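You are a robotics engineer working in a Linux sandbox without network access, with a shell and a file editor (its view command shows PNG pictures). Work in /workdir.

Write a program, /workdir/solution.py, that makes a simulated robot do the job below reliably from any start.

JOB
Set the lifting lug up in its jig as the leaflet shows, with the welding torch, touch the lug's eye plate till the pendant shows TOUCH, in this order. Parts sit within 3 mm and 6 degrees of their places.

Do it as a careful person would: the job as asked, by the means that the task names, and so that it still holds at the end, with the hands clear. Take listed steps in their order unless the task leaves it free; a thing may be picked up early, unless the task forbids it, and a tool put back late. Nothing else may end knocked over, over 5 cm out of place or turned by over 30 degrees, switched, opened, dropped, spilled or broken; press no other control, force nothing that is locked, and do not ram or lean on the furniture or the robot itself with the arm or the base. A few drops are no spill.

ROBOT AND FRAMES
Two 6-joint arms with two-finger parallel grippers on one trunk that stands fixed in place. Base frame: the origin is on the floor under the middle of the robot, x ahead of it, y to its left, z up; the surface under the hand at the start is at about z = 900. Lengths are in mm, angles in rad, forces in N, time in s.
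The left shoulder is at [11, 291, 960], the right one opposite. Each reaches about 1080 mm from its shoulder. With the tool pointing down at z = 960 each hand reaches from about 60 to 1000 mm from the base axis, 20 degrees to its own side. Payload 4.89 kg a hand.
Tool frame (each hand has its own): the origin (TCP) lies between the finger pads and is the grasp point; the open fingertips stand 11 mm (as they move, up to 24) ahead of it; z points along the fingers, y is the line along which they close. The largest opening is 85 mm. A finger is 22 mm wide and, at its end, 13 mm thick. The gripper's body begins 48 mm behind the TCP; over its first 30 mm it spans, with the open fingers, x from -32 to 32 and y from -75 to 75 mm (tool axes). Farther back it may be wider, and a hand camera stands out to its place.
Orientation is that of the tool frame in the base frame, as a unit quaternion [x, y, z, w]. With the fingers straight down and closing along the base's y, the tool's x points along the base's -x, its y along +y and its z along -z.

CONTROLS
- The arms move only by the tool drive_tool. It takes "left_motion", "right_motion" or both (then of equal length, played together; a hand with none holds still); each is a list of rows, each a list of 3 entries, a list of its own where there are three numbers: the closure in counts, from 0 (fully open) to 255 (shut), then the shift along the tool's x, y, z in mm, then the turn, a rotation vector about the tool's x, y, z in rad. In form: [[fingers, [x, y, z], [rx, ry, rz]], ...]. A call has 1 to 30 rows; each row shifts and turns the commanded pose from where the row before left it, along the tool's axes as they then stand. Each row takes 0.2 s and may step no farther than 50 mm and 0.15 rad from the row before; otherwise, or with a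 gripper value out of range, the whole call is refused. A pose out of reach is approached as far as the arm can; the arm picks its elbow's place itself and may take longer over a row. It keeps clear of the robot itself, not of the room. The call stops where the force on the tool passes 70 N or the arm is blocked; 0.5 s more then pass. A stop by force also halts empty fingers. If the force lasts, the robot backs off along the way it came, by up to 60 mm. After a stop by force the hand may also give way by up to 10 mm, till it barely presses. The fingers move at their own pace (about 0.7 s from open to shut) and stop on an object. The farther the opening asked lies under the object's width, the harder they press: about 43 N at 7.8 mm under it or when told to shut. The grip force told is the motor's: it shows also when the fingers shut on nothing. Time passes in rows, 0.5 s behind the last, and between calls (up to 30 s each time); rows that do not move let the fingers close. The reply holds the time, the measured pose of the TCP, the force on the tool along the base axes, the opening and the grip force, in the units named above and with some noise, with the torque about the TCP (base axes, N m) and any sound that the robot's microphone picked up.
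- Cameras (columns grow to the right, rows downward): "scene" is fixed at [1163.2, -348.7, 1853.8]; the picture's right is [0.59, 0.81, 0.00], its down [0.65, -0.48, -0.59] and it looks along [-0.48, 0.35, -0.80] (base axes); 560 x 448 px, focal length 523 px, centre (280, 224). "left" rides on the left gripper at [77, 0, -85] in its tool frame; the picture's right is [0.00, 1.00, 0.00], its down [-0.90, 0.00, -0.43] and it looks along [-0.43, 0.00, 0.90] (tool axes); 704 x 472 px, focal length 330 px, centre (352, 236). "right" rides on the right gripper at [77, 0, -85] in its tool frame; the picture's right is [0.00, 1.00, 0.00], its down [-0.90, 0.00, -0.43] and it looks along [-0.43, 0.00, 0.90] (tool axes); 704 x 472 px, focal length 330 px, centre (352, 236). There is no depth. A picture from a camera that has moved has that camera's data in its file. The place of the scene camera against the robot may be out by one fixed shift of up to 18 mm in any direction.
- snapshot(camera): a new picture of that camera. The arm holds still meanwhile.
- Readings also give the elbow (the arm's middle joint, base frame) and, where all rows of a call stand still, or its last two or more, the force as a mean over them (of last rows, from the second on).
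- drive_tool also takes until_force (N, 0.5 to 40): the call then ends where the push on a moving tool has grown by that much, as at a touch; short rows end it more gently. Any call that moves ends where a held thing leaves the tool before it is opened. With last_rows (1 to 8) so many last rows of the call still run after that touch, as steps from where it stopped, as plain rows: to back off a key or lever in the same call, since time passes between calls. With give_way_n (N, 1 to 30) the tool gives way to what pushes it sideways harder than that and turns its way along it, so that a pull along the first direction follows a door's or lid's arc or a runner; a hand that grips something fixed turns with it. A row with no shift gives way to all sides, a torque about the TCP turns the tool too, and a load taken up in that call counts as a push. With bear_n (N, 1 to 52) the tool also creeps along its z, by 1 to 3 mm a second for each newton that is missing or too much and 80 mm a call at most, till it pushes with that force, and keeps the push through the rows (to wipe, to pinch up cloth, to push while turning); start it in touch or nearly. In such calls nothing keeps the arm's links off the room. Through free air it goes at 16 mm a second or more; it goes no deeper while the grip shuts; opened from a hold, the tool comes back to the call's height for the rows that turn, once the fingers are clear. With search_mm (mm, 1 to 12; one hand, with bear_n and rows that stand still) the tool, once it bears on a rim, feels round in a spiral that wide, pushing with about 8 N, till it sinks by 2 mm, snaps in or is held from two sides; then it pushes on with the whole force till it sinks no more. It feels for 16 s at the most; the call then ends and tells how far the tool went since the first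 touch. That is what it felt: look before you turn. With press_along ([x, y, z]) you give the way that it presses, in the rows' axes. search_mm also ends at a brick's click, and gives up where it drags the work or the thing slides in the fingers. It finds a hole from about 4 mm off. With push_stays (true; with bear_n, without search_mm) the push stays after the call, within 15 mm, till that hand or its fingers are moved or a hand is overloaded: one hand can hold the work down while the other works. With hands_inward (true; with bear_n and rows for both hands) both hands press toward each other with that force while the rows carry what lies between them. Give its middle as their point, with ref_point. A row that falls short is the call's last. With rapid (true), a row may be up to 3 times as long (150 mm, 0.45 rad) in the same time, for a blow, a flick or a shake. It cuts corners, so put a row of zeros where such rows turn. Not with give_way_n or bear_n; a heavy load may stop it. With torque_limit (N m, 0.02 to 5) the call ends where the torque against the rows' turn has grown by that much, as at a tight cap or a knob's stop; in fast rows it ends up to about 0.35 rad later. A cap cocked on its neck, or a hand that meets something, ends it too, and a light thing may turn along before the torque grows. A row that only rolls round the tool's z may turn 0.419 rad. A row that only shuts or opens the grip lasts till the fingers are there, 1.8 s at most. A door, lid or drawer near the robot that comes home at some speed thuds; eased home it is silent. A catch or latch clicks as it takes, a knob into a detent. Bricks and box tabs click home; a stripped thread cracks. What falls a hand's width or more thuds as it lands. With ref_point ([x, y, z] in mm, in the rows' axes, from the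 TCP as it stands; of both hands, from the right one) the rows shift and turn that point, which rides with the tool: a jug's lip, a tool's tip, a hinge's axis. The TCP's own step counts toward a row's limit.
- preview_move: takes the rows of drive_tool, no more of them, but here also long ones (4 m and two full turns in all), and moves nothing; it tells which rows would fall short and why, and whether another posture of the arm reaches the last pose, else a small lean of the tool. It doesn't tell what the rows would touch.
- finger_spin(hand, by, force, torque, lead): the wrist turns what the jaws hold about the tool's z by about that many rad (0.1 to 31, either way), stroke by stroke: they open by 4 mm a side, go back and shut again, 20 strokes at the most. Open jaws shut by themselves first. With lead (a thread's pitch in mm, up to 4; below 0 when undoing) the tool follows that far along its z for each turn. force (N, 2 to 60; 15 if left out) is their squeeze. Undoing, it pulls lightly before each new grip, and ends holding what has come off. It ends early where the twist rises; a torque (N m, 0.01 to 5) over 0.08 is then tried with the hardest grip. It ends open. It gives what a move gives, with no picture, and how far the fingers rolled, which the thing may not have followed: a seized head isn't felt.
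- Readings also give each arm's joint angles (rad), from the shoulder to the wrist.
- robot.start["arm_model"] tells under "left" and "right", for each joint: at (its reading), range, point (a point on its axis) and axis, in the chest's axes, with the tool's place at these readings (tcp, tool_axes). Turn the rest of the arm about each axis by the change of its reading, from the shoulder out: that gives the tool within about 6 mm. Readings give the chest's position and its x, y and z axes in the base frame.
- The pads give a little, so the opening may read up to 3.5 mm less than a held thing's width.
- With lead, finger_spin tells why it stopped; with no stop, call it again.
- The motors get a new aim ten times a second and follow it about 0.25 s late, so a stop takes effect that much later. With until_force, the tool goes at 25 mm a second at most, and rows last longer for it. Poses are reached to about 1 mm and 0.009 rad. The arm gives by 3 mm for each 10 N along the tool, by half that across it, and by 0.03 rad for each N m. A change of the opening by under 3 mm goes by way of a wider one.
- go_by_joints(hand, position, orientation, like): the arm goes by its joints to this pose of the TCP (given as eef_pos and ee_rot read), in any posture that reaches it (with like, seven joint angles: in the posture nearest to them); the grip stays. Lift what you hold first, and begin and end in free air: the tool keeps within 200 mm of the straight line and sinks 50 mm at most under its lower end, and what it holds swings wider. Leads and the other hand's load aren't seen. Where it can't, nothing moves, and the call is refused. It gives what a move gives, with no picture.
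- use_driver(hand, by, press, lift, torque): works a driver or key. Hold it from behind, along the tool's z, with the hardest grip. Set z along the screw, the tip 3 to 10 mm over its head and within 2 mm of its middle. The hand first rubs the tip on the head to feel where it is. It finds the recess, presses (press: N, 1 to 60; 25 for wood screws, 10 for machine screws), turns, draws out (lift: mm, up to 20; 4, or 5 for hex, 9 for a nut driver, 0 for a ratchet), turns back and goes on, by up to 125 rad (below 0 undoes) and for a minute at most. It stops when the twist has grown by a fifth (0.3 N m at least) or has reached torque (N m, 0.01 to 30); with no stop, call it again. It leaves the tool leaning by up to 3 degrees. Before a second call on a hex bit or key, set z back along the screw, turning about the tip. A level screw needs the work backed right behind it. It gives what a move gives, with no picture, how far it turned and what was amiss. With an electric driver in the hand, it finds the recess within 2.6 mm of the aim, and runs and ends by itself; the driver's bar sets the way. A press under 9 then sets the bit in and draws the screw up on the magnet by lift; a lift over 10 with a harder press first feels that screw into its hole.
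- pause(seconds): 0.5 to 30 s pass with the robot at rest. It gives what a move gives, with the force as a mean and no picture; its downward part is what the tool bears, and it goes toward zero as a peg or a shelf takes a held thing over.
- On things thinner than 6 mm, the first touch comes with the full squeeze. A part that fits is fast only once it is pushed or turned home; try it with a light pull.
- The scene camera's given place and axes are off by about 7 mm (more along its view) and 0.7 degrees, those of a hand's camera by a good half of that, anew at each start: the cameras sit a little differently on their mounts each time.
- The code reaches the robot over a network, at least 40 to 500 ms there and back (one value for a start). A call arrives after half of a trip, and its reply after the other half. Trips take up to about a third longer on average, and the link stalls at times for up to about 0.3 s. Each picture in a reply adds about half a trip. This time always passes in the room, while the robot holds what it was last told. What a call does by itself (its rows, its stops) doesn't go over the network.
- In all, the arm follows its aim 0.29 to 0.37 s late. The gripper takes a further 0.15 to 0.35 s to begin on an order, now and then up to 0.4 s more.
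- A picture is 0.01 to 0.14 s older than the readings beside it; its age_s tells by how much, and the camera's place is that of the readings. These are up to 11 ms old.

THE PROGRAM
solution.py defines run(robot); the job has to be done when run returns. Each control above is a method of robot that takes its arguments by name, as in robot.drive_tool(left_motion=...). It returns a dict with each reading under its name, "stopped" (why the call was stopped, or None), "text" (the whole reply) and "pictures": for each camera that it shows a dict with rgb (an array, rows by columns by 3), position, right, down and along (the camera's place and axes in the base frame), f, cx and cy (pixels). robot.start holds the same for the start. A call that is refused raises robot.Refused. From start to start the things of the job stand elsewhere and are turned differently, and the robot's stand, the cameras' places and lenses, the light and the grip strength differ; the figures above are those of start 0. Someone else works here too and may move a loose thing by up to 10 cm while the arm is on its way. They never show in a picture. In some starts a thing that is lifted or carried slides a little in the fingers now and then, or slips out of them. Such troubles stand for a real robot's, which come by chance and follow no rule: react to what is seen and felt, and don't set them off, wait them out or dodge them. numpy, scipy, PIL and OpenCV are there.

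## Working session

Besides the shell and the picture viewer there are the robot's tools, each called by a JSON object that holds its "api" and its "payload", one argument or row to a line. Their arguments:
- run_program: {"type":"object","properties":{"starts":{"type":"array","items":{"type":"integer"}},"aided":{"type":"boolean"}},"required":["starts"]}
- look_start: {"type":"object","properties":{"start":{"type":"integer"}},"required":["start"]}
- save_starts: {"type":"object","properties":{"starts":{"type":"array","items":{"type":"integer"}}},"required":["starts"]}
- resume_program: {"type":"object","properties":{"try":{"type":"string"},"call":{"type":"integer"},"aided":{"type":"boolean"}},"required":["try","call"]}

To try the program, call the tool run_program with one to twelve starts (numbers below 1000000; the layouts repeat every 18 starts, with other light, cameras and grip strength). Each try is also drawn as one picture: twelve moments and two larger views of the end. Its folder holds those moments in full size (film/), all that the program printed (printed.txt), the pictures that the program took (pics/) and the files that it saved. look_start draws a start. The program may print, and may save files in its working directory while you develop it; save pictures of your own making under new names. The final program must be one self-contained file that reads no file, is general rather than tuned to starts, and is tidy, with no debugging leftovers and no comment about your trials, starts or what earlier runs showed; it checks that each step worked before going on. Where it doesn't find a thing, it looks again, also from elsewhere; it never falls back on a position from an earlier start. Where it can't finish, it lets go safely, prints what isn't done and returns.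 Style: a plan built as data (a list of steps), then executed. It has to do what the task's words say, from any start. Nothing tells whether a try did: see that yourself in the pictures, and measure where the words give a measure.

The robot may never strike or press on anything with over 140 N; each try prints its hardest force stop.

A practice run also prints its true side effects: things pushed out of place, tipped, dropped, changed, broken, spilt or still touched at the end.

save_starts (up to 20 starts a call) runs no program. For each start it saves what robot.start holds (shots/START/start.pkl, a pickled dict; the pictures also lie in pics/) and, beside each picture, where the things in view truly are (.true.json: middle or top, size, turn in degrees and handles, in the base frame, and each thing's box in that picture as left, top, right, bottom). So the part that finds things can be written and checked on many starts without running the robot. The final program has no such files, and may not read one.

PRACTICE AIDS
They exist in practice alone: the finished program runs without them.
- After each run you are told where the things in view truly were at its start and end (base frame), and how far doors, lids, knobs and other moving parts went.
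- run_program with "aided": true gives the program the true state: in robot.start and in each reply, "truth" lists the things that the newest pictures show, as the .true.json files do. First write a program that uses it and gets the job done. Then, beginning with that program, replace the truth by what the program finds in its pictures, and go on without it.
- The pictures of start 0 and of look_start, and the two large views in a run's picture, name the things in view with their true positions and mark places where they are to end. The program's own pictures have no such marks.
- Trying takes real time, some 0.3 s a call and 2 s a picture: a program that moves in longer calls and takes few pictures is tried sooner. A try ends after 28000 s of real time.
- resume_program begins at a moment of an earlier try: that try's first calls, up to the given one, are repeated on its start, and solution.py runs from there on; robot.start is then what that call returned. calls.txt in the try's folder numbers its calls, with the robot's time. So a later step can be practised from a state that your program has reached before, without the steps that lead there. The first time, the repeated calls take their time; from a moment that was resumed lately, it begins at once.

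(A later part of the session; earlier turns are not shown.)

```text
truly, at the end (base frame, mm): lug jig middle [545.0, 154.0, 946.0], turned 117.0 degrees; slotted pad middle [472.0, -17.0, 920.0], turned 92.0 degrees; eye plate middle [583.0, -155.0, 949.0], turned -90.0 degrees; gusset middle [583.0, -2.0, 929.0], turned 0.0 degrees; gusset middle [583.0, -62.0, 929.0], turned 0.0 degrees; locating pin middle [511.0, -165.0, 930.0], turned -90.0 degrees; welding torch middle [904.0, 238.0, 917.0], turned 118.0 degrees; emergency stop button middle [762.0, -279.0, 979.0], slid to 0.0 (shut 0.0, open 5.0); pendant power switch middle [762.0, -164.0, 964.0], turned to 12.0 degrees (shut -12.0, open 12.0); voltage trim knob middle [722.0, -164.0, 971.0], turned to -0.0 degrees (shut -90.0, open 90.0); jog direction switch middle [727.0, -281.0, 964.0], turned to -12.0 degrees (shut -12.0, open 12.0); clear button middle [683.0, -209.0, 963.0], slid to -0.0 (shut 0.0, open 2.0); gas test button middle [685.0, -244.0, 961.0], slid to -0.0 (shut 0.0, open 2.0); arc enable button middle [682.0, -174.0, 961.0], slid to -0.0 (shut 0.0, open 2.0); control pendant middle [731.0, -225.0, 933.0], turned -88.0 degrees; wire jog button middle [686.0, -279.0, 961.0], slid to -0.0 (shut 0.0, open 2.0)
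truly, parts that move: arc enable button slides from 0 (shut) to 2 (open) mm: -0 at the start, -0 to -0 on the way, -0 at the end; clear button slides from 0 (shut) to 2 (open) mm: -0 at the start, -0 to -0 on the way, -0 at the end; gas test button slides from 0 (shut) to 2 (open) mm: -0 at the start, -0 to -0 on the way, -0 at the end; voltage trim knob turns from -90 (shut) to 90 (open) degrees: -0 at the start, -0 to -0 on the way, -0 at the end; wire jog button slides from 0 (shut) to 2 (open) mm: -0 at the start, -0 to -0 on the way, -0 at the end; jog direction switch turns from -12 (shut) to 12 (open) degrees: -12 at the start, -12 to -12 on the way, -12 at the end; pendant power switch turns from -12 (shut) to 12 (open) degrees: 12 at the start, 12 to 12 on the way, 12 at the end; emergency stop button slides from 0 (shut) to 5 (open) mm: 0 at the start, 0 to 0 on the way, 0 at the end

start 25: the program ran to its end; ended at 42 s after 24 calls; force stops 0; side effects: none; picture: runs/020_start25/film.png
truly, at the start (base frame, mm): lug jig middle [467.0, 39.0, 946.0], turned 165.0 degrees; slotted pad middle [410.0, -163.0, 920.0], turned -43.0 degrees; eye plate middle [533.0, -305.0, 949.0], turned -90.0 degrees; gusset middle [533.0, -152.0, 929.0], turned 0.0 degrees; gusset middle [533.0, -212.0, 929.0], turned 0.0 degrees; locating pin middle [461.0, -314.0, 930.0], turned -90.0 degrees; welding torch middle [854.0, 88.0, 917.0], turned 118.0 degrees; clear button middle [633.0, -359.0, 963.0], slid to -0.0 (shut 0.0, open 2.0); arc enable button middle [632.0, -324.0, 961.0], slid to -0.0 (shut 0.0, open 2.0); gas test button middle [635.0, -394.0, 961.0], slid to -0.0 (shut 0.0, open 2.0); wire jog button middle [636.0, -429.0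, 961.0], slid to -0.0 (shut 0.0, open 2.0); voltage trim knob middle [672.0, -314.0, 971.0], turned to -0.0 degrees (shut -90.0, open 90.0); jog direction switch middle [677.0, -430.0, 964.0], turned to -12.0 degrees (shut -12.0, open 12.0); emergency stop button middle [712.0, -429.0, 979.0], slid to 0.0 (shut 0.0, open 5.0); pendant power switch middle [712.0, -314.0, 964.0], turned to 12.0 degrees (shut -12.0, open 12.0); control pendant middle [681.0, -375.0, 933.0], turned -88.0 degrees
truly, at the end (base frame, mm): lug jig middle [467.0, 39.0, 946.0], turned 165.0 degrees; slotted pad middle [410.0, -163.0, 920.0], turned -43.0 degrees; eye plate middle [533.0, -305.0, 949.0], turned -90.0 degrees; gusset middle [533.0, -152.0, 929.0], turned 0.0 degrees; gusset middle [533.0, -212.0, 929.0], turned 0.0 degrees; locating pin middle [461.0, -314.0, 930.0], turned -90.0 degrees; welding torch middle [854.0, 88.0, 917.0], turned 118.0 degrees; emergency stop button middle [712.0, -429.0, 979.0], slid to 0.0 (shut 0.0, open 5.0); pendant power switch middle [712.0, -314.0, 964.0], turned to 12.0 degrees (shut -12.0, open 12.0); voltage trim knob middle [672.0, -314.0, 971.0], turned to -0.0 degrees (shut -90.0, open 90.0); jog direction switch middle [677.0, -430.0, 964.0], turned to -12.0 degrees (shut -12.0, open 12.0); clear button middle [633.0, -359.0, 963.0], slid to -0.0 (shut 0.0, open 2.0); gas test button middle [635.0, -394.0, 961.0], slid to -0.0 (shut 0.0, open 2.0); control pendant middle [681.0, -375.0, 933.0], turned -88.0 degrees; wire jog button middle [636.0, -429.0, 961.0], slid to -0.0 (shut 0.0, open 2.0); arc enable button middle [632.0, -324.0, 961.0], slid to -0.0 (shut 0.0, open 2.0)
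truly, parts that move: clear button slides from 0 (shut) to 2 (open) mm: -0 at the start, -0 to -0 on the way, -0 at the end; arc enable button slides from 0 (shut) to 2 (open) mm: -0 at the start, -0 to -0 on the way, -0 at the end; gas test button slides from 0 (shut) to 2 (open) mm: -0 at the start, -0 to -0 on the way, -0 at the end; wire jog button slides from 0 (shut) to 2 (open) mm: -0 at the start, -0 to -0 on the way, -0 at the end; voltage trim knob turns from -90 (shut) to 90 (open) degrees: -0 at the start, -0 to -0 on the way, -0 at the end; jog direction switch turns from -12 (shut) to 12 (open) degrees: -12 at the start, -12 to -12 on the way, -12 at the end; emergency stop button slides from 0 (shut) to 5 (open) mm: 0 at the start, 0 to 0 on the way, 0 at the end; pendant power switch turns from -12 (shut) to 12 (open) degrees: 12 at the start, 12 to 12 on the way, 12 at the end

start 27: the program ran to its end; ended at 41 s after 24 calls; force stops 0; side effects: none; picture: runs/020_start27/film.png
truly, at the start (base frame, mm): lug jig middle [525.0, 140.0, 946.0], turned 14.0 degrees; slotted pad middle [473.0, -64.0, 920.0], turned -108.0 degrees; eye plate middle [583.0, -205.0, 949.0], turned -90.0 degrees; gusset middle [583.0, -52.0, 929.0], turned 0.0 degrees; gusset middle [583.0, -112.0, 929.0], turned 0.0 degrees; locating pin middle [511.0, -215.0, 930.0], turned -90.0 degrees; welding torch middle [904.0, 188.0, 917.0], turned 118.0 degrees; leaflet middle [535.0, 455.0, 1033.0], turned -90.0 degrees; parts board middle [535.0, -150.0, 915.0], turned -90.0 degrees; steel base plate middle [691.0, 253.0, 905.0], turned -90.0 degrees; short stop pin middle [679.0, 370.0, 910.0], turned -90.0 degrees; upright steel tab middle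 [732.0, 245.0, 929.0], turned -90.0 degrees; arc enable button middle [682.0, -224.0, 961.0], slid to -0.0 (shut 0.0, open 2.0); clear button middle [683.0, -259.0, 963.0], slid to -0.0 (shut 0.0, open 2.0); red welding magnet middle [780.0, 282.0, 943.0], turned 0.0 degrees; voltage trim knob middle [722.0, -214.0, 971.0], turned to -0.0 degrees (shut -90.0, open 90.0)
truly, at the end (base frame, mm): lug jig middle [525.0, 140.0, 946.0], turned 14.0 degrees; slotted pad middle [473.0, -64.0, 920.0], turned -108.0 degrees; gusset middle [583.0, -52.0, 929.0], turned 0.0 degrees; gusset middle [583.0, -112.0, 929.0], turned 0.0 degrees; welding torch middle [904.0, 188.0, 917.0], turned 118.0 degrees; emergency stop button middle [762.0, -329.0, 979.0], slid to 0.0 (shut 0.0, open 5.0); pendant power switch middle [762.0, -214.0, 964.0], turned to 12.0 degrees (shut -12.0, open 12.0); voltage trim knob middle [722.0, -214.0, 971.0], turned to -0.0 degrees (shut -90.0, open 90.0); jog direction switch middle [727.0, -331.0, 964.0], turned to -12.0 degrees (shut -12.0, open 12.0); clear button middle [683.0, -259.0, 963.0], slid to -0.0 (shut 0.0, open 2.0); gas test button middle [685.0, -294.0, 961.0], slid to -0.0 (shut 0.0, open 2.0); control pendant middle [731.0, -275.0, 933.0], turned -88.0 degrees; wire jog button middle [686.0, -329.0, 961.0], slid to -0.0 (shut 0.0, open 2.0); arc enable button middle [682.0, -224.0, 961.0], slid to -0.0 (shut 0.0, open 2.0); parts board middle [535.0, -150.0, 915.0], turned -90.0 degrees; torch nozzle middle [837.0, 46.0, 917.0], turned 118.0 degrees
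truly, parts that move: arc enable button slides from 0 (shut) to 2 (open) mm: -0 at the start, -0 to -0 on the way, -0 at the end; clear button slides from 0 (shut) to 2 (open) mm: -0 at the start, -0 to -0 on the way, -0 at the end; voltage trim knob turns from -90 (shut) to 90 (open) degrees: -0 at the start, -0 to -0 on the way, -0 at the end; gas test button slides from 0 (shut) to 2 (open) mm: -0 at the start, -0 to -0 on the way, -0 at the end; wire jog button slides from 0 (shut) to 2 (open) mm: -0 at the start, -0 to -0 on the way, -0 at the end; pendant power switch turns from -12 (shut) to 12 (open) degrees: 12 at the start, 12 to 12 on the way, 12 at the end; jog direction switch turns from -12 (shut) to 12 (open) degrees: -12 at the start, -12 to -12 on the way, -12 at the end; emergency stop button slides from 0 (shut) to 5 (open) mm: 0 at the start, 0 to 0 on the way, 0 at the end

start 28: the program ran to its end; ended at 45 s after 24 calls; force stops 0; side effects: none; picture: runs/020_start28/film.png
truly, at the start (base frame, mm): lug jig middle [408.0, -3.0, 946.0], turned -41.0 degrees; slotted pad middle [390.0, -208.0, 920.0], turned 100.0 degrees; eye plate middle [483.0, -305.0, 949.0], turned -90.0 degrees; gusset middle [483.0, -152.0, 929.0], turned 0.0 degrees; gusset middle [483.0, -212.0, 929.0], turned 0.0 degrees; locating pin middle [411.0, -314.0, 930.0], turned -90.0 degrees; welding torch middle [804.0, 88.0, 917.0], turned 118.0 degrees; arc enable button middle [582.0, -324.0, 961.0], slid to -0.0 (shut 0.0, open 2.0); clear button middle [583.0, -359.0, 963.0], slid to -0.0 (shut 0.0, open 2.0); voltage trim knob middle [622.0, -314.0, 971.0], turned to -0.0 degrees (shut -90.0, open 90.0); gas test button middle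 [585.0, -394.0, 961.0], slid to -0.0 (shut 0.0, open 2.0); wire jog button middle [586.0, -429.0, 961.0], slid to -0.0 (shut 0.0, open 2.0); pendant power switch middle [662.0, -314.0, 964.0], turned to 12.0 degrees (shut -12.0, open 12.0); parts board middle [435.0, -250.0, 915.0], turned -90.0 degrees; jog direction switch middle [627.0, -430.0, 964.0], turned to -12.0 degrees (shut -12.0, open 12.0); emergency stop button middle [662.0, -429.0, 979.0], slid to 0.0 (shut 0.0, open 5.0)
truly, at the end (base frame, mm): lug jig middle [408.0, -3.0, 946.0], turned -41.0 degrees; slotted pad middle [390.0, -208.0, 920.0], turned 100.0 degrees; eye plate middle [483.0, -305.0, 949.0], turned -90.0 degrees; gusset middle [483.0, -152.0, 929.0], turned 0.0 degrees; gusset middle [483.0, -212.0, 929.0], turned 0.0 degrees; locating pin middle [411.0, -314.0, 930.0], turned -90.0 degrees; welding torch middle [804.0, 88.0, 917.0], turned 118.0 degrees; emergency stop button middle [662.0, -429.0, 979.0], slid to 0.0 (shut 0.0, open 5.0); pendant power switch middle [662.0, -314.0, 964.0], turned to 12.0 degrees (shut -12.0, open 12.0); voltage trim knob middle [622.0, -314.0, 971.0], turned to -0.0 degrees (shut -90.0, open 90.0); jog direction switch middle [627.0, -430.0, 964.0], turned to -12.0 degrees (shut -12.0, open 12.0); clear button middle [583.0, -359.0, 963.0], slid to -0.0 (shut 0.0, open 2.0); gas test button middle [585.0, -394.0, 961.0], slid to -0.0 (shut 0.0, open 2.0); control pendant middle [631.0, -375.0, 933.0], turned -88.0 degrees; wire jog button middle [586.0, -429.0, 961.0], slid to -0.0 (shut 0.0, open 2.0); arc enable button middle [582.0, -324.0, 961.0], slid to -0.0 (shut 0.0, open 2.0)
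truly, parts that move: arc enable button slides from 0 (shut) to 2 (open) mm: -0 at the start, -0 to -0 on the way, -0 at the end; clear button slides from 0 (shut) to 2 (open) mm: -0 at the start, -0 to -0 on the way, -0 at the end; voltage trim knob turns from -90 (shut) to 90 (open) degrees: -0 at the start, -0 to -0 on the way, -0 at the end; gas test button slides from 0 (shut) to 2 (open) mm: -0 at the start, -0 to -0 on the way, -0 at the end; wire jog button slides from 0 (shut) to 2 (open) mm: -0 at the start, -0 to -0 on the way, -0 at the end; pendant power switch turns from -12 (shut) to 12 (open) degrees: 12 at the start, 12 to 12 on the way, 12 at the end; jog direction switch turns from -12 (shut) to 12 (open) degrees: -12 at the start, -12 to -12 on the way, -12 at the end; emergency stop button slides from 0 (shut) to 5 (open) mm: 0 at the start, 0 to 0 on the way, 0 at the end

start 29: the program ran to its end; ended at 37 s after 24 calls; force stops 0; side effects: none; picture: runs/020_start29/film.png
truly, at the start (base frame, mm): lug jig middle [485.0, 115.0, 946.0], turned -90.0 degrees; slotted pad middle [404.0, -60.0, 918.0], turned -89.0 degrees; eye plate middle [533.0, -205.0, 949.0], turned -90.0 degrees; gusset middle [533.0, -52.0, 929.0], turned 0.0 degrees; gusset middle [533.0, -112.0, 929.0], turned 0.0 degrees; locating pin middle [461.0, -215.0, 930.0], turned -90.0 degrees; welding torch middle [854.0, 188.0, 917.0], turned 118.0 degrees; arc enable button middle [632.0, -224.0, 961.0], slid to -0.0 (shut 0.0, open 2.0); clear button middle [633.0, -259.0, 963.0], slid to -0.0 (shut 0.0, open 2.0); voltage trim knob middle [672.0, -214.0, 971.0], turned to -0.0 degrees (shut -90.0, open 90.0); gas test button middle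 [635.0, -294.0, 961.0], slid to -0.0 (shut 0.0, open 2.0); wire jog button middle [636.0, -329.0, 961.0], slid to -0.0 (shut 0.0, open 2.0); leaflet middle [485.0, 455.0, 1033.0], turned -90.0 degrees; upright steel tab middle [682.0, 245.0, 929.0], turned -90.0 degrees; steel base plate middle [641.0, 253.0, 905.0], turned -90.0 degrees; parts board middle [485.0, -150.0, 915.0], turned -90.0 degrees
truly, at the end (base frame, mm): lug jig middle [485.0, 115.0, 946.0], turned -90.0 degrees; slotted pad middle [404.0, -60.0, 918.0], turned -89.0 degrees; eye plate middle [533.0, -205.0, 949.0], turned -90.0 degrees; gusset middle [533.0, -52.0, 929.0], turned 0.0 degrees; gusset middle [533.0, -112.0, 929.0], turned 0.0 degrees; welding torch middle [854.0, 188.0, 917.0], turned 118.0 degrees; emergency stop button middle [712.0, -329.0, 979.0], slid to 0.0 (shut 0.0, open 5.0); pendant power switch middle [712.0, -214.0, 964.0], turned to 12.0 degrees (shut -12.0, open 12.0); voltage trim knob middle [672.0, -214.0, 971.0], turned to -0.0 degrees (shut -90.0, open 90.0); jog direction switch middle [677.0, -331.0, 964.0], turned to -12.0 degrees (shut -12.0, open 12.0); clear button middle [633.0, -259.0, 963.0], slid to -0.0 (shut 0.0, open 2.0); gas test button middle [635.0, -294.0, 961.0], slid to -0.0 (shut 0.0, open 2.0); control pendant middle [681.0, -275.0, 933.0], turned -88.0 degrees; wire jog button middle [636.0, -329.0, 961.0], slid to -0.0 (shut 0.0, open 2.0); arc enable button middle [632.0, -224.0, 961.0], slid to -0.0 (shut 0.0, open 2.0); low bench clamp pad middle [959.0, -299.0, 988.0], turned to -0.0 degrees (shut -25.0, open 35.0)
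truly, parts that move: arc enable button slides from 0 (shut) to 2 (open) mm: -0 at the start, -0 to -0 on the way, -0 at the end; clear button slides from 0 (shut) to 2 (open) mm: -0 at the start, -0 to -0 on the way, -0 at the end; voltage trim knob turns from -90 (shut) to 90 (open) degrees: -0 at the start, -0 to -0 on the way, -0 at the end; gas test button slides from 0 (shut) to 2 (open) mm: -0 at the start, -0 to -0 on the way, -0 at the end; wire jog button slides from 0 (shut) to 2 (open) mm: -0 at the start, -0 to -0 on the way, -0 at the end; jog direction switch turns from -12 (shut) to 12 (open) degrees: -12 at the start, -12 to -12 on the way, -12 at the end; pendant power switch turns from -12 (shut) to 12 (open) degrees: 12 at the start, 12 to 12 on the way, 12 at the end; emergency stop button slides from 0 (shut) to 5 (open) mm: 0 at the start, 0 to 0 on the way, 0 at the end

start 30: the program ran to its end; ended at 45 s after 24 calls; force stops 0; side effects: none; picture: runs/020_start30/film.png
truly, at the start (base frame, mm): lug jig middle [528.0, 105.0, 946.0], turned 71.0 degrees; slotted pad middle [498.0, -111.0, 920.0], turned -105.0 degrees; eye plate middle [583.0, -205.0, 949.0], turned -90.0 degrees; gusset middle [583.0, -52.0, 929.0], turned 0.0 degrees; gusset middle [583.0, -112.0, 929.0], turned 0.0 degrees; locating pin middle [511.0, -214.0, 930.0], turned -90.0 degrees; welding torch middle [904.0, 188.0, 917.0], turned 118.0 degrees; leaflet middle [534.0, 455.0, 1033.0], turned -90.0 degrees; steel base plate middle [690.0, 253.0, 905.0], turned -90.0 degrees; upright steel tab middle [732.0, 245.0, 929.0], turned -90.0 degrees; short stop pin middle [679.0, 370.0, 910.0], turned -90.0 degrees; red welding magnet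 middle [780.0, 282.0, 943.0], turned 0.0 degrees; parts board middle [535.0, -150.0, 915.0], turned -90.0 degrees
truly, at the end (base frame, mm): lug jig middle [528.0, 105.0, 946.0], turned 71.0 degrees; slotted pad middle [498.0, -111.0, 920.0], turned -105.0 degrees; eye plate middle [583.0, -205.0, 949.0], turned -90.0 degrees; gusset middle [583.0, -52.0, 929.0], turned 0.0 degrees; gusset middle [583.0, -112.0, 929.0], turned 0.0 degrees; welding torch middle [904.0, 188.0, 917.0], turned 118.0 degrees; emergency stop button middle [762.0, -329.0, 979.0], slid to 0.0 (shut 0.0, open 5.0); pendant power switch middle [762.0, -214.0, 964.0], turned to 12.0 degrees (shut -12.0, open 12.0); voltage trim knob middle [722.0, -214.0, 971.0], turned to -0.0 degrees (shut -90.0, open 90.0); jog direction switch middle [727.0, -330.0, 964.0], turned to -12.0 degrees (shut -12.0, open 12.0); clear button middle [683.0, -259.0, 963.0], slid to -0.0 (shut 0.0, open 2.0); gas test button middle [685.0, -294.0, 961.0], slid to -0.0 (shut 0.0, open 2.0); control pendant middle [731.0, -275.0, 933.0], turned -88.0 degrees; wire jog button middle [686.0, -329.0, 961.0], slid to -0.0 (shut 0.0, open 2.0); arc enable button middle [682.0, -224.0, 961.0], slid to -0.0 (shut 0.0, open 2.0); parts board middle [535.0, -150.0, 915.0], turned -90.0 degrees
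truly, parts that move: arc enable button slides from 0 (shut) to 2 (open) mm: -0 at the start, -0 to -0 on the way, -0 at the end; voltage trim knob turns from -90 (shut) to 90 (open) degrees: -0 at the start, -0 to -0 on the way, -0 at the end; clear button slides from 0 (shut) to 2 (open) mm: -0 at the start, -0 to -0 on the way, -0 at the end; gas test button slides from 0 (shut) to 2 (open) mm: -0 at the start, -0 to -0 on the way, -0 at the end; pendant power switch turns from -12 (shut) to 12 (open) degrees: 12 at the start, 12 to 12 on the way, 12 at the end; wire jog button slides from 0 (shut) to 2 (open) mm: -0 at the start, -0 to -0 on the way, -0 at the end; jog direction switch turns from -12 (shut) to 12 (open) degrees: -12 at the start, -12 to -12 on the way, -12 at the end; emergency stop button slides from 0 (shut) to 5 (open) mm: 0 at the start, 0 to 0 on the way, 0 at the end

start 31: the program ran to its end; ended at 36 s after 24 calls; force stops 0; side effects: none; picture: runs/020_start31/film.png
truly, at the start (base frame, mm): lug jig middle [386.0, 113.0, 946.0], turned -179.0 degrees; slotted pad middle [540.0, 99.0, 904.0], turned 158.0 degrees; eye plate middle [483.0, -155.0, 949.0], turned -90.0 degrees; gusset middle [483.0, -2.0, 929.0], turned 0.0 degrees; gusset middle [483.0, -62.0, 929.0], turned 0.0 degrees; locating pin middle [411.0, -165.0, 930.0], turned -90.0 degrees; welding torch middle [804.0, 238.0, 917.0], turned 118.0 degrees; upright steel tab middle [632.0, 295.0, 929.0], turned -90.0 degrees; steel base plate middle [591.0, 303.0, 905.0], turned -90.0 degrees; arc enable button middle [582.0, -174.0, 961.0], slid to -0.0 (shut 0.0, open 2.0); clear button middle [583.0, -209.0, 963.0], slid to -0.0 (shut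 0.0, open 2.0); red welding magnet middle [680.0, 332.0, 943.0], turned 0.0 degrees; gas test button middle [585.0, -244.0, 961.0], slid to -0.0 (shut 0.0, open 2.0); voltage trim knob middle [622.0, -164.0, 971.0], turned to -0.0 degrees (shut -90.0, open 90.0); wire jog button middle [586.0, -279.0, 961.0], slid to -0.0 (shut 0.0, open 2.0); leaflet middle [435.0, 505.0, 1033.0], turned -90.0 degrees
truly, at the end (base frame, mm): lug jig middle [386.0, 113.0, 946.0], turned -179.0 degrees; slotted pad middle [540.0, 99.0, 904.0], turned 158.0 degrees; eye plate middle [483.0, -155.0, 949.0], turned -90.0 degrees; gusset middle [483.0, -2.0, 929.0], turned 0.0 degrees; gusset middle [483.0, -62.0, 929.0], turned 0.0 degrees; welding torch middle [804.0, 238.0, 917.0], turned 118.0 degrees; emergency stop button middle [662.0, -279.0, 979.0], slid to 0.0 (shut 0.0, open 5.0); pendant power switch middle [662.0, -164.0, 964.0], turned to 12.0 degrees (shut -12.0, open 12.0); voltage trim knob middle [622.0, -164.0, 971.0], turned to -0.0 degrees (shut -90.0, open 90.0); jog direction switch middle [627.0, -281.0, 964.0], turned to -12.0 degrees (shut -12.0, open 12.0); clear button middle [583.0, -209.0, 963.0], slid to -0.0 (shut 0.0, open 2.0); gas test button middle [585.0, -244.0, 961.0], slid to -0.0 (shut 0.0, open 2.0); control pendant middle [631.0, -225.0, 933.0], turned -88.0 degrees; wire jog button middle [586.0, -279.0, 961.0], slid to -0.0 (shut 0.0, open 2.0); arc enable button middle [582.0, -174.0, 961.0], slid to -0.0 (shut 0.0, open 2.0); parts board middle [435.0, -100.0, 915.0], turned -90.0 degrees
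truly, parts that move: arc enable button slides from 0 (shut) to 2 (open) mm: -0 at the start, -0 to -0 on the way, -0 at the end; clear button slides from 0 (shut) to 2 (open) mm: -0 at the start, -0 to -0 on the way, -0 at the end; gas test button slides from 0 (shut) to 2 (open) mm: -0 at the start, -0 to -0 on the way, -0 at the end; voltage trim knob turns from -90 (shut) to 90 (open) degrees: -0 at the start, -0 to -0 on the way, -0 at the end; wire jog button slides from 0 (shut) to 2 (open) mm: -0 at the start, -0 to -0 on the way, -0 at the end; jog direction switch turns from -12 (shut) to 12 (open) degrees: -12 at the start, -12 to -12 on the way, -12 at the end; pendant power switch turns from -12 (shut) to 12 (open) degrees: 12 at the start, 12 to 12 on the way, 12 at the end; emergency stop button slides from 0 (shut) to 5 (open) mm: 0 at the start, 0 to 0 on the way, 0 at the end

start 32: the program ran to its end; ended at 37 s after 24 calls; force stops 0; side effects: none; picture: runs/020_start32/film.png
truly, at the start (base frame, mm): lug jig middle [552.0, 113.0, 946.0], turned 132.0 degrees; slotted pad middle [550.0, -124.0, 918.0], turned 41.0 degrees; eye plate middle [633.0, -205.0, 949.0], turned -90.0 degrees; gusset middle [633.0, -52.0, 929.0], turned 0.0 degrees; gusset middle [633.0, -112.0, 929.0], turned 0.0 degrees; locating pin middle [561.0, -215.0, 930.0], turned -90.0 degrees; welding torch middle [954.0, 188.0, 917.0], turned 118.0 degrees; parts board middle [585.0, -150.0, 915.0], turned -90.0 degrees; clear button middle [733.0, -259.0, 963.0], slid to -0.0 (shut 0.0, open 2.0); arc enable button middle [732.0, -224.0, 961.0], slid to -0.0 (shut 0.0, open 2.0); gas test button middle [735.0, -294.0, 961.0], slid to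 -0.0 (shut 0.0, open 2.0); wire jog button middle [736.0, -329.0, 961.0], slid to -0.0 (shut 0.0, open 2.0); voltage trim knob middle [772.0, -214.0, 971.0], turned to -0.0 degrees (shut -90.0, open 90.0); jog direction switch middle [777.0, -331.0, 964.0], turned to -12.0 degrees (shut -12.0, open 12.0); control pendant middle [781.0, -275.0, 933.0], turned -88.0 degrees; emergency stop button middle [812.0, -329.0, 979.0], slid to 0.0 (shut 0.0, open 5.0)
truly, at the end (base frame, mm): lug jig middle [552.0, 113.0, 946.0], turned 132.0 degrees; slotted pad middle [550.0, -124.0, 918.0], turned 41.0 degrees; eye plate middle [633.0, -205.0, 949.0], turned -90.0 degrees; gusset middle [633.0, -52.0, 929.0], turned 0.0 degrees; gusset middle [633.0, -112.0, 929.0], turned 0.0 degrees; locating pin middle [561.0, -215.0, 930.0], turned -90.0 degrees; welding torch middle [954.0, 188.0, 917.0], turned 118.0 degrees; emergency stop button middle [812.0, -329.0, 979.0], slid to 0.0 (shut 0.0, open 5.0); pendant power switch middle [812.0, -214.0, 964.0], turned to 12.0 degrees (shut -12.0, open 12.0); voltage trim knob middle [772.0, -214.0, 971.0], turned to -0.0 degrees (shut -90.0, open 90.0); jog direction switch middle [777.0, -331.0, 964.0], turned to -12.0 degrees (shut -12.0, open 12.0); clear button middle [733.0, -259.0, 963.0], slid to -0.0 (shut 0.0, open 2.0); gas test button middle [735.0, -294.0, 961.0], slid to -0.0 (shut 0.0, open 2.0); control pendant middle [781.0, -275.0, 933.0], turned -88.0 degrees; wire jog button middle [736.0, -329.0, 961.0], slid to -0.0 (shut 0.0, open 2.0); arc enable button middle [732.0, -224.0, 961.0], slid to -0.0 (shut 0.0, open 2.0)
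truly, parts that move: clear button slides from 0 (shut) to 2 (open) mm: -0 at the start, -0 to -0 on the way, -0 at the end; arc enable button slides from 0 (shut) to 2 (open) mm: -0 at the start, -0 to -0 on the way, -0 at the end; gas test button slides from 0 (shut) to 2 (open) mm: -0 at the start, -0 to -0 on the way, -0 at the end; wire jog button slides from 0 (shut) to 2 (open) mm: -0 at the start, -0 to -0 on the way, -0 at the end; voltage trim knob turns from -90 (shut) to 90 (open) degrees: -0 at the start, -0 to -0 on the way, -0 at the end; jog direction switch turns from -12 (shut) to 12 (open) degrees: -12 at the start, -12 to -12 on the way, -12 at the end; emergency stop button slides from 0 (shut) to 5 (open) mm: 0 at the start, 0 to 0 on the way, 0 at the end; pendant power switch turns from -12 (shut) to 12 (open) degrees: 12 at the start, 12 to 12 on the way, 12 at the end

start 34: the program ran to its end; ended at 46 s after 24 calls; force stops 0; side effects: none; picture: runs/020_start34/film.png
truly, at the start (base frame, mm): lug jig middle [425.0, 4.0, 946.0], turned 88.0 degrees; slotted pad middle [352.0, -150.0, 918.0], turned -75.0 degrees; eye plate middle [483.0, -305.0, 949.0], turned -90.0 degrees; gusset middle [483.0, -152.0, 929.0], turned 0.0 degrees; gusset middle [483.0, -212.0, 929.0], turned 0.0 degrees; locating pin middle [411.0, -315.0, 930.0], turned -90.0 degrees; welding torch middle [804.0, 88.0, 917.0], turned 118.0 degrees; arc enable button middle [582.0, -324.0, 961.0], slid to -0.0 (shut 0.0, open 2.0); voltage trim knob middle [622.0, -314.0, 971.0], turned to -0.0 degrees (shut -90.0, open 90.0); upright steel tab middle [632.0, 145.0, 929.0], turned -90.0 degrees; clear button middle [583.0, -359.0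, 963.0], slid to -0.0 (shut 0.0, open 2.0); red welding magnet middle [680.0, 182.0, 943.0], turned 0.0 degrees; steel base plate middle [591.0, 153.0, 905.0], turned -90.0 degrees; short stop pin middle [579.0, 270.0, 910.0], turned -90.0 degrees; gas test button middle [585.0, -394.0, 961.0], slid to -0.0 (shut 0.0, open 2.0); pendant power switch middle [662.0, -314.0, 964.0], turned to 12.0 degrees (shut -12.0, open 12.0)
truly, at the end (base frame, mm): lug jig middle [425.0, 4.0, 946.0], turned 88.0 degrees; slotted pad middle [352.0, -150.0, 918.0], turned -75.0 degrees; eye plate middle [483.0, -305.0, 949.0], turned -90.0 degrees; gusset middle [483.0, -152.0, 929.0], turned 0.0 degrees; gusset middle [483.0, -212.0, 929.0], turned 0.0 degrees; locating pin middle [411.0, -315.0, 930.0], turned -90.0 degrees; welding torch middle [804.0, 88.0, 917.0], turned 118.0 degrees; emergency stop button middle [662.0, -429.0, 979.0], slid to 0.0 (shut 0.0, open 5.0); pendant power switch middle [662.0, -314.0, 964.0], turned to 12.0 degrees (shut -12.0, open 12.0); jog direction switch middle [627.0, -431.0, 964.0], turned to -12.0 degrees (shut -12.0, open 12.0); voltage trim knob middle [622.0, -314.0, 971.0], turned to -0.0 degrees (shut -90.0, open 90.0); clear button middle [583.0, -359.0, 963.0], slid to -0.0 (shut 0.0, open 2.0); gas test button middle [585.0, -394.0, 961.0], slid to -0.0 (shut 0.0, open 2.0); wire jog button middle [586.0, -429.0, 961.0], slid to -0.0 (shut 0.0, open 2.0); control pendant middle [631.0, -375.0, 933.0], turned -88.0 degrees; arc enable button middle [582.0, -324.0, 961.0], slid to -0.0 (shut 0.0, open 2.0)
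truly, parts that move: arc enable button slides from 0 (shut) to 2 (open) mm: -0 at the start, -0 to -0 on the way, -0 at the end; voltage trim knob turns from -90 (shut) to 90 (open) degrees: -0 at the start, -0 to -0 on the way, -0 at the end; clear button slides from 0 (shut) to 2 (open) mm: -0 at the start, -0 to -0 on the way, -0 at the end; gas test button slides from 0 (shut) to 2 (open) mm: -0 at the start, -0 to -0 on the way, -0 at the end; pendant power switch turns from -12 (shut) to 12 (open) degrees: 12 at the start, 12 to 12 on the way, 12 at the end; wire jog button slides from 0 (shut) to 2 (open) mm: -0 at the start, -0 to -0 on the way, -0 at the end; jog direction switch turns from -12 (shut) to 12 (open) degrees: -12 at the start, -12 to -12 on the way, -12 at the end; emergency stop button slides from 0 (shut) to 5 (open) mm: 0 at the start, 0 to 0 on the way, 0 at the end
```

```bash
cd /workdir; ls; ls dev runs | head -120
```

```text
dev
pics
runs
shots
solution.py
start0
dev:
arm.py
cal0.py
cal1.py
exp_handover.py
lib0.py
lib1.py
meas.py
mk.sh
mont.py
x5.npy
x6.npy

runs:
002_start2
003_start2
004_start2
005_start3
006_start0
007_start3
008_start3
009_start3
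010_start3
011_start3
012_start3
013_start3
014_start3
015_start3
016_start1
017_start3
018_start3
019_start3
020_start18
020_start19
020_start20
020_start24
020_start25
020_start27
020_start28
020_start29
020_start30
020_start31
020_start32
020_start34
```

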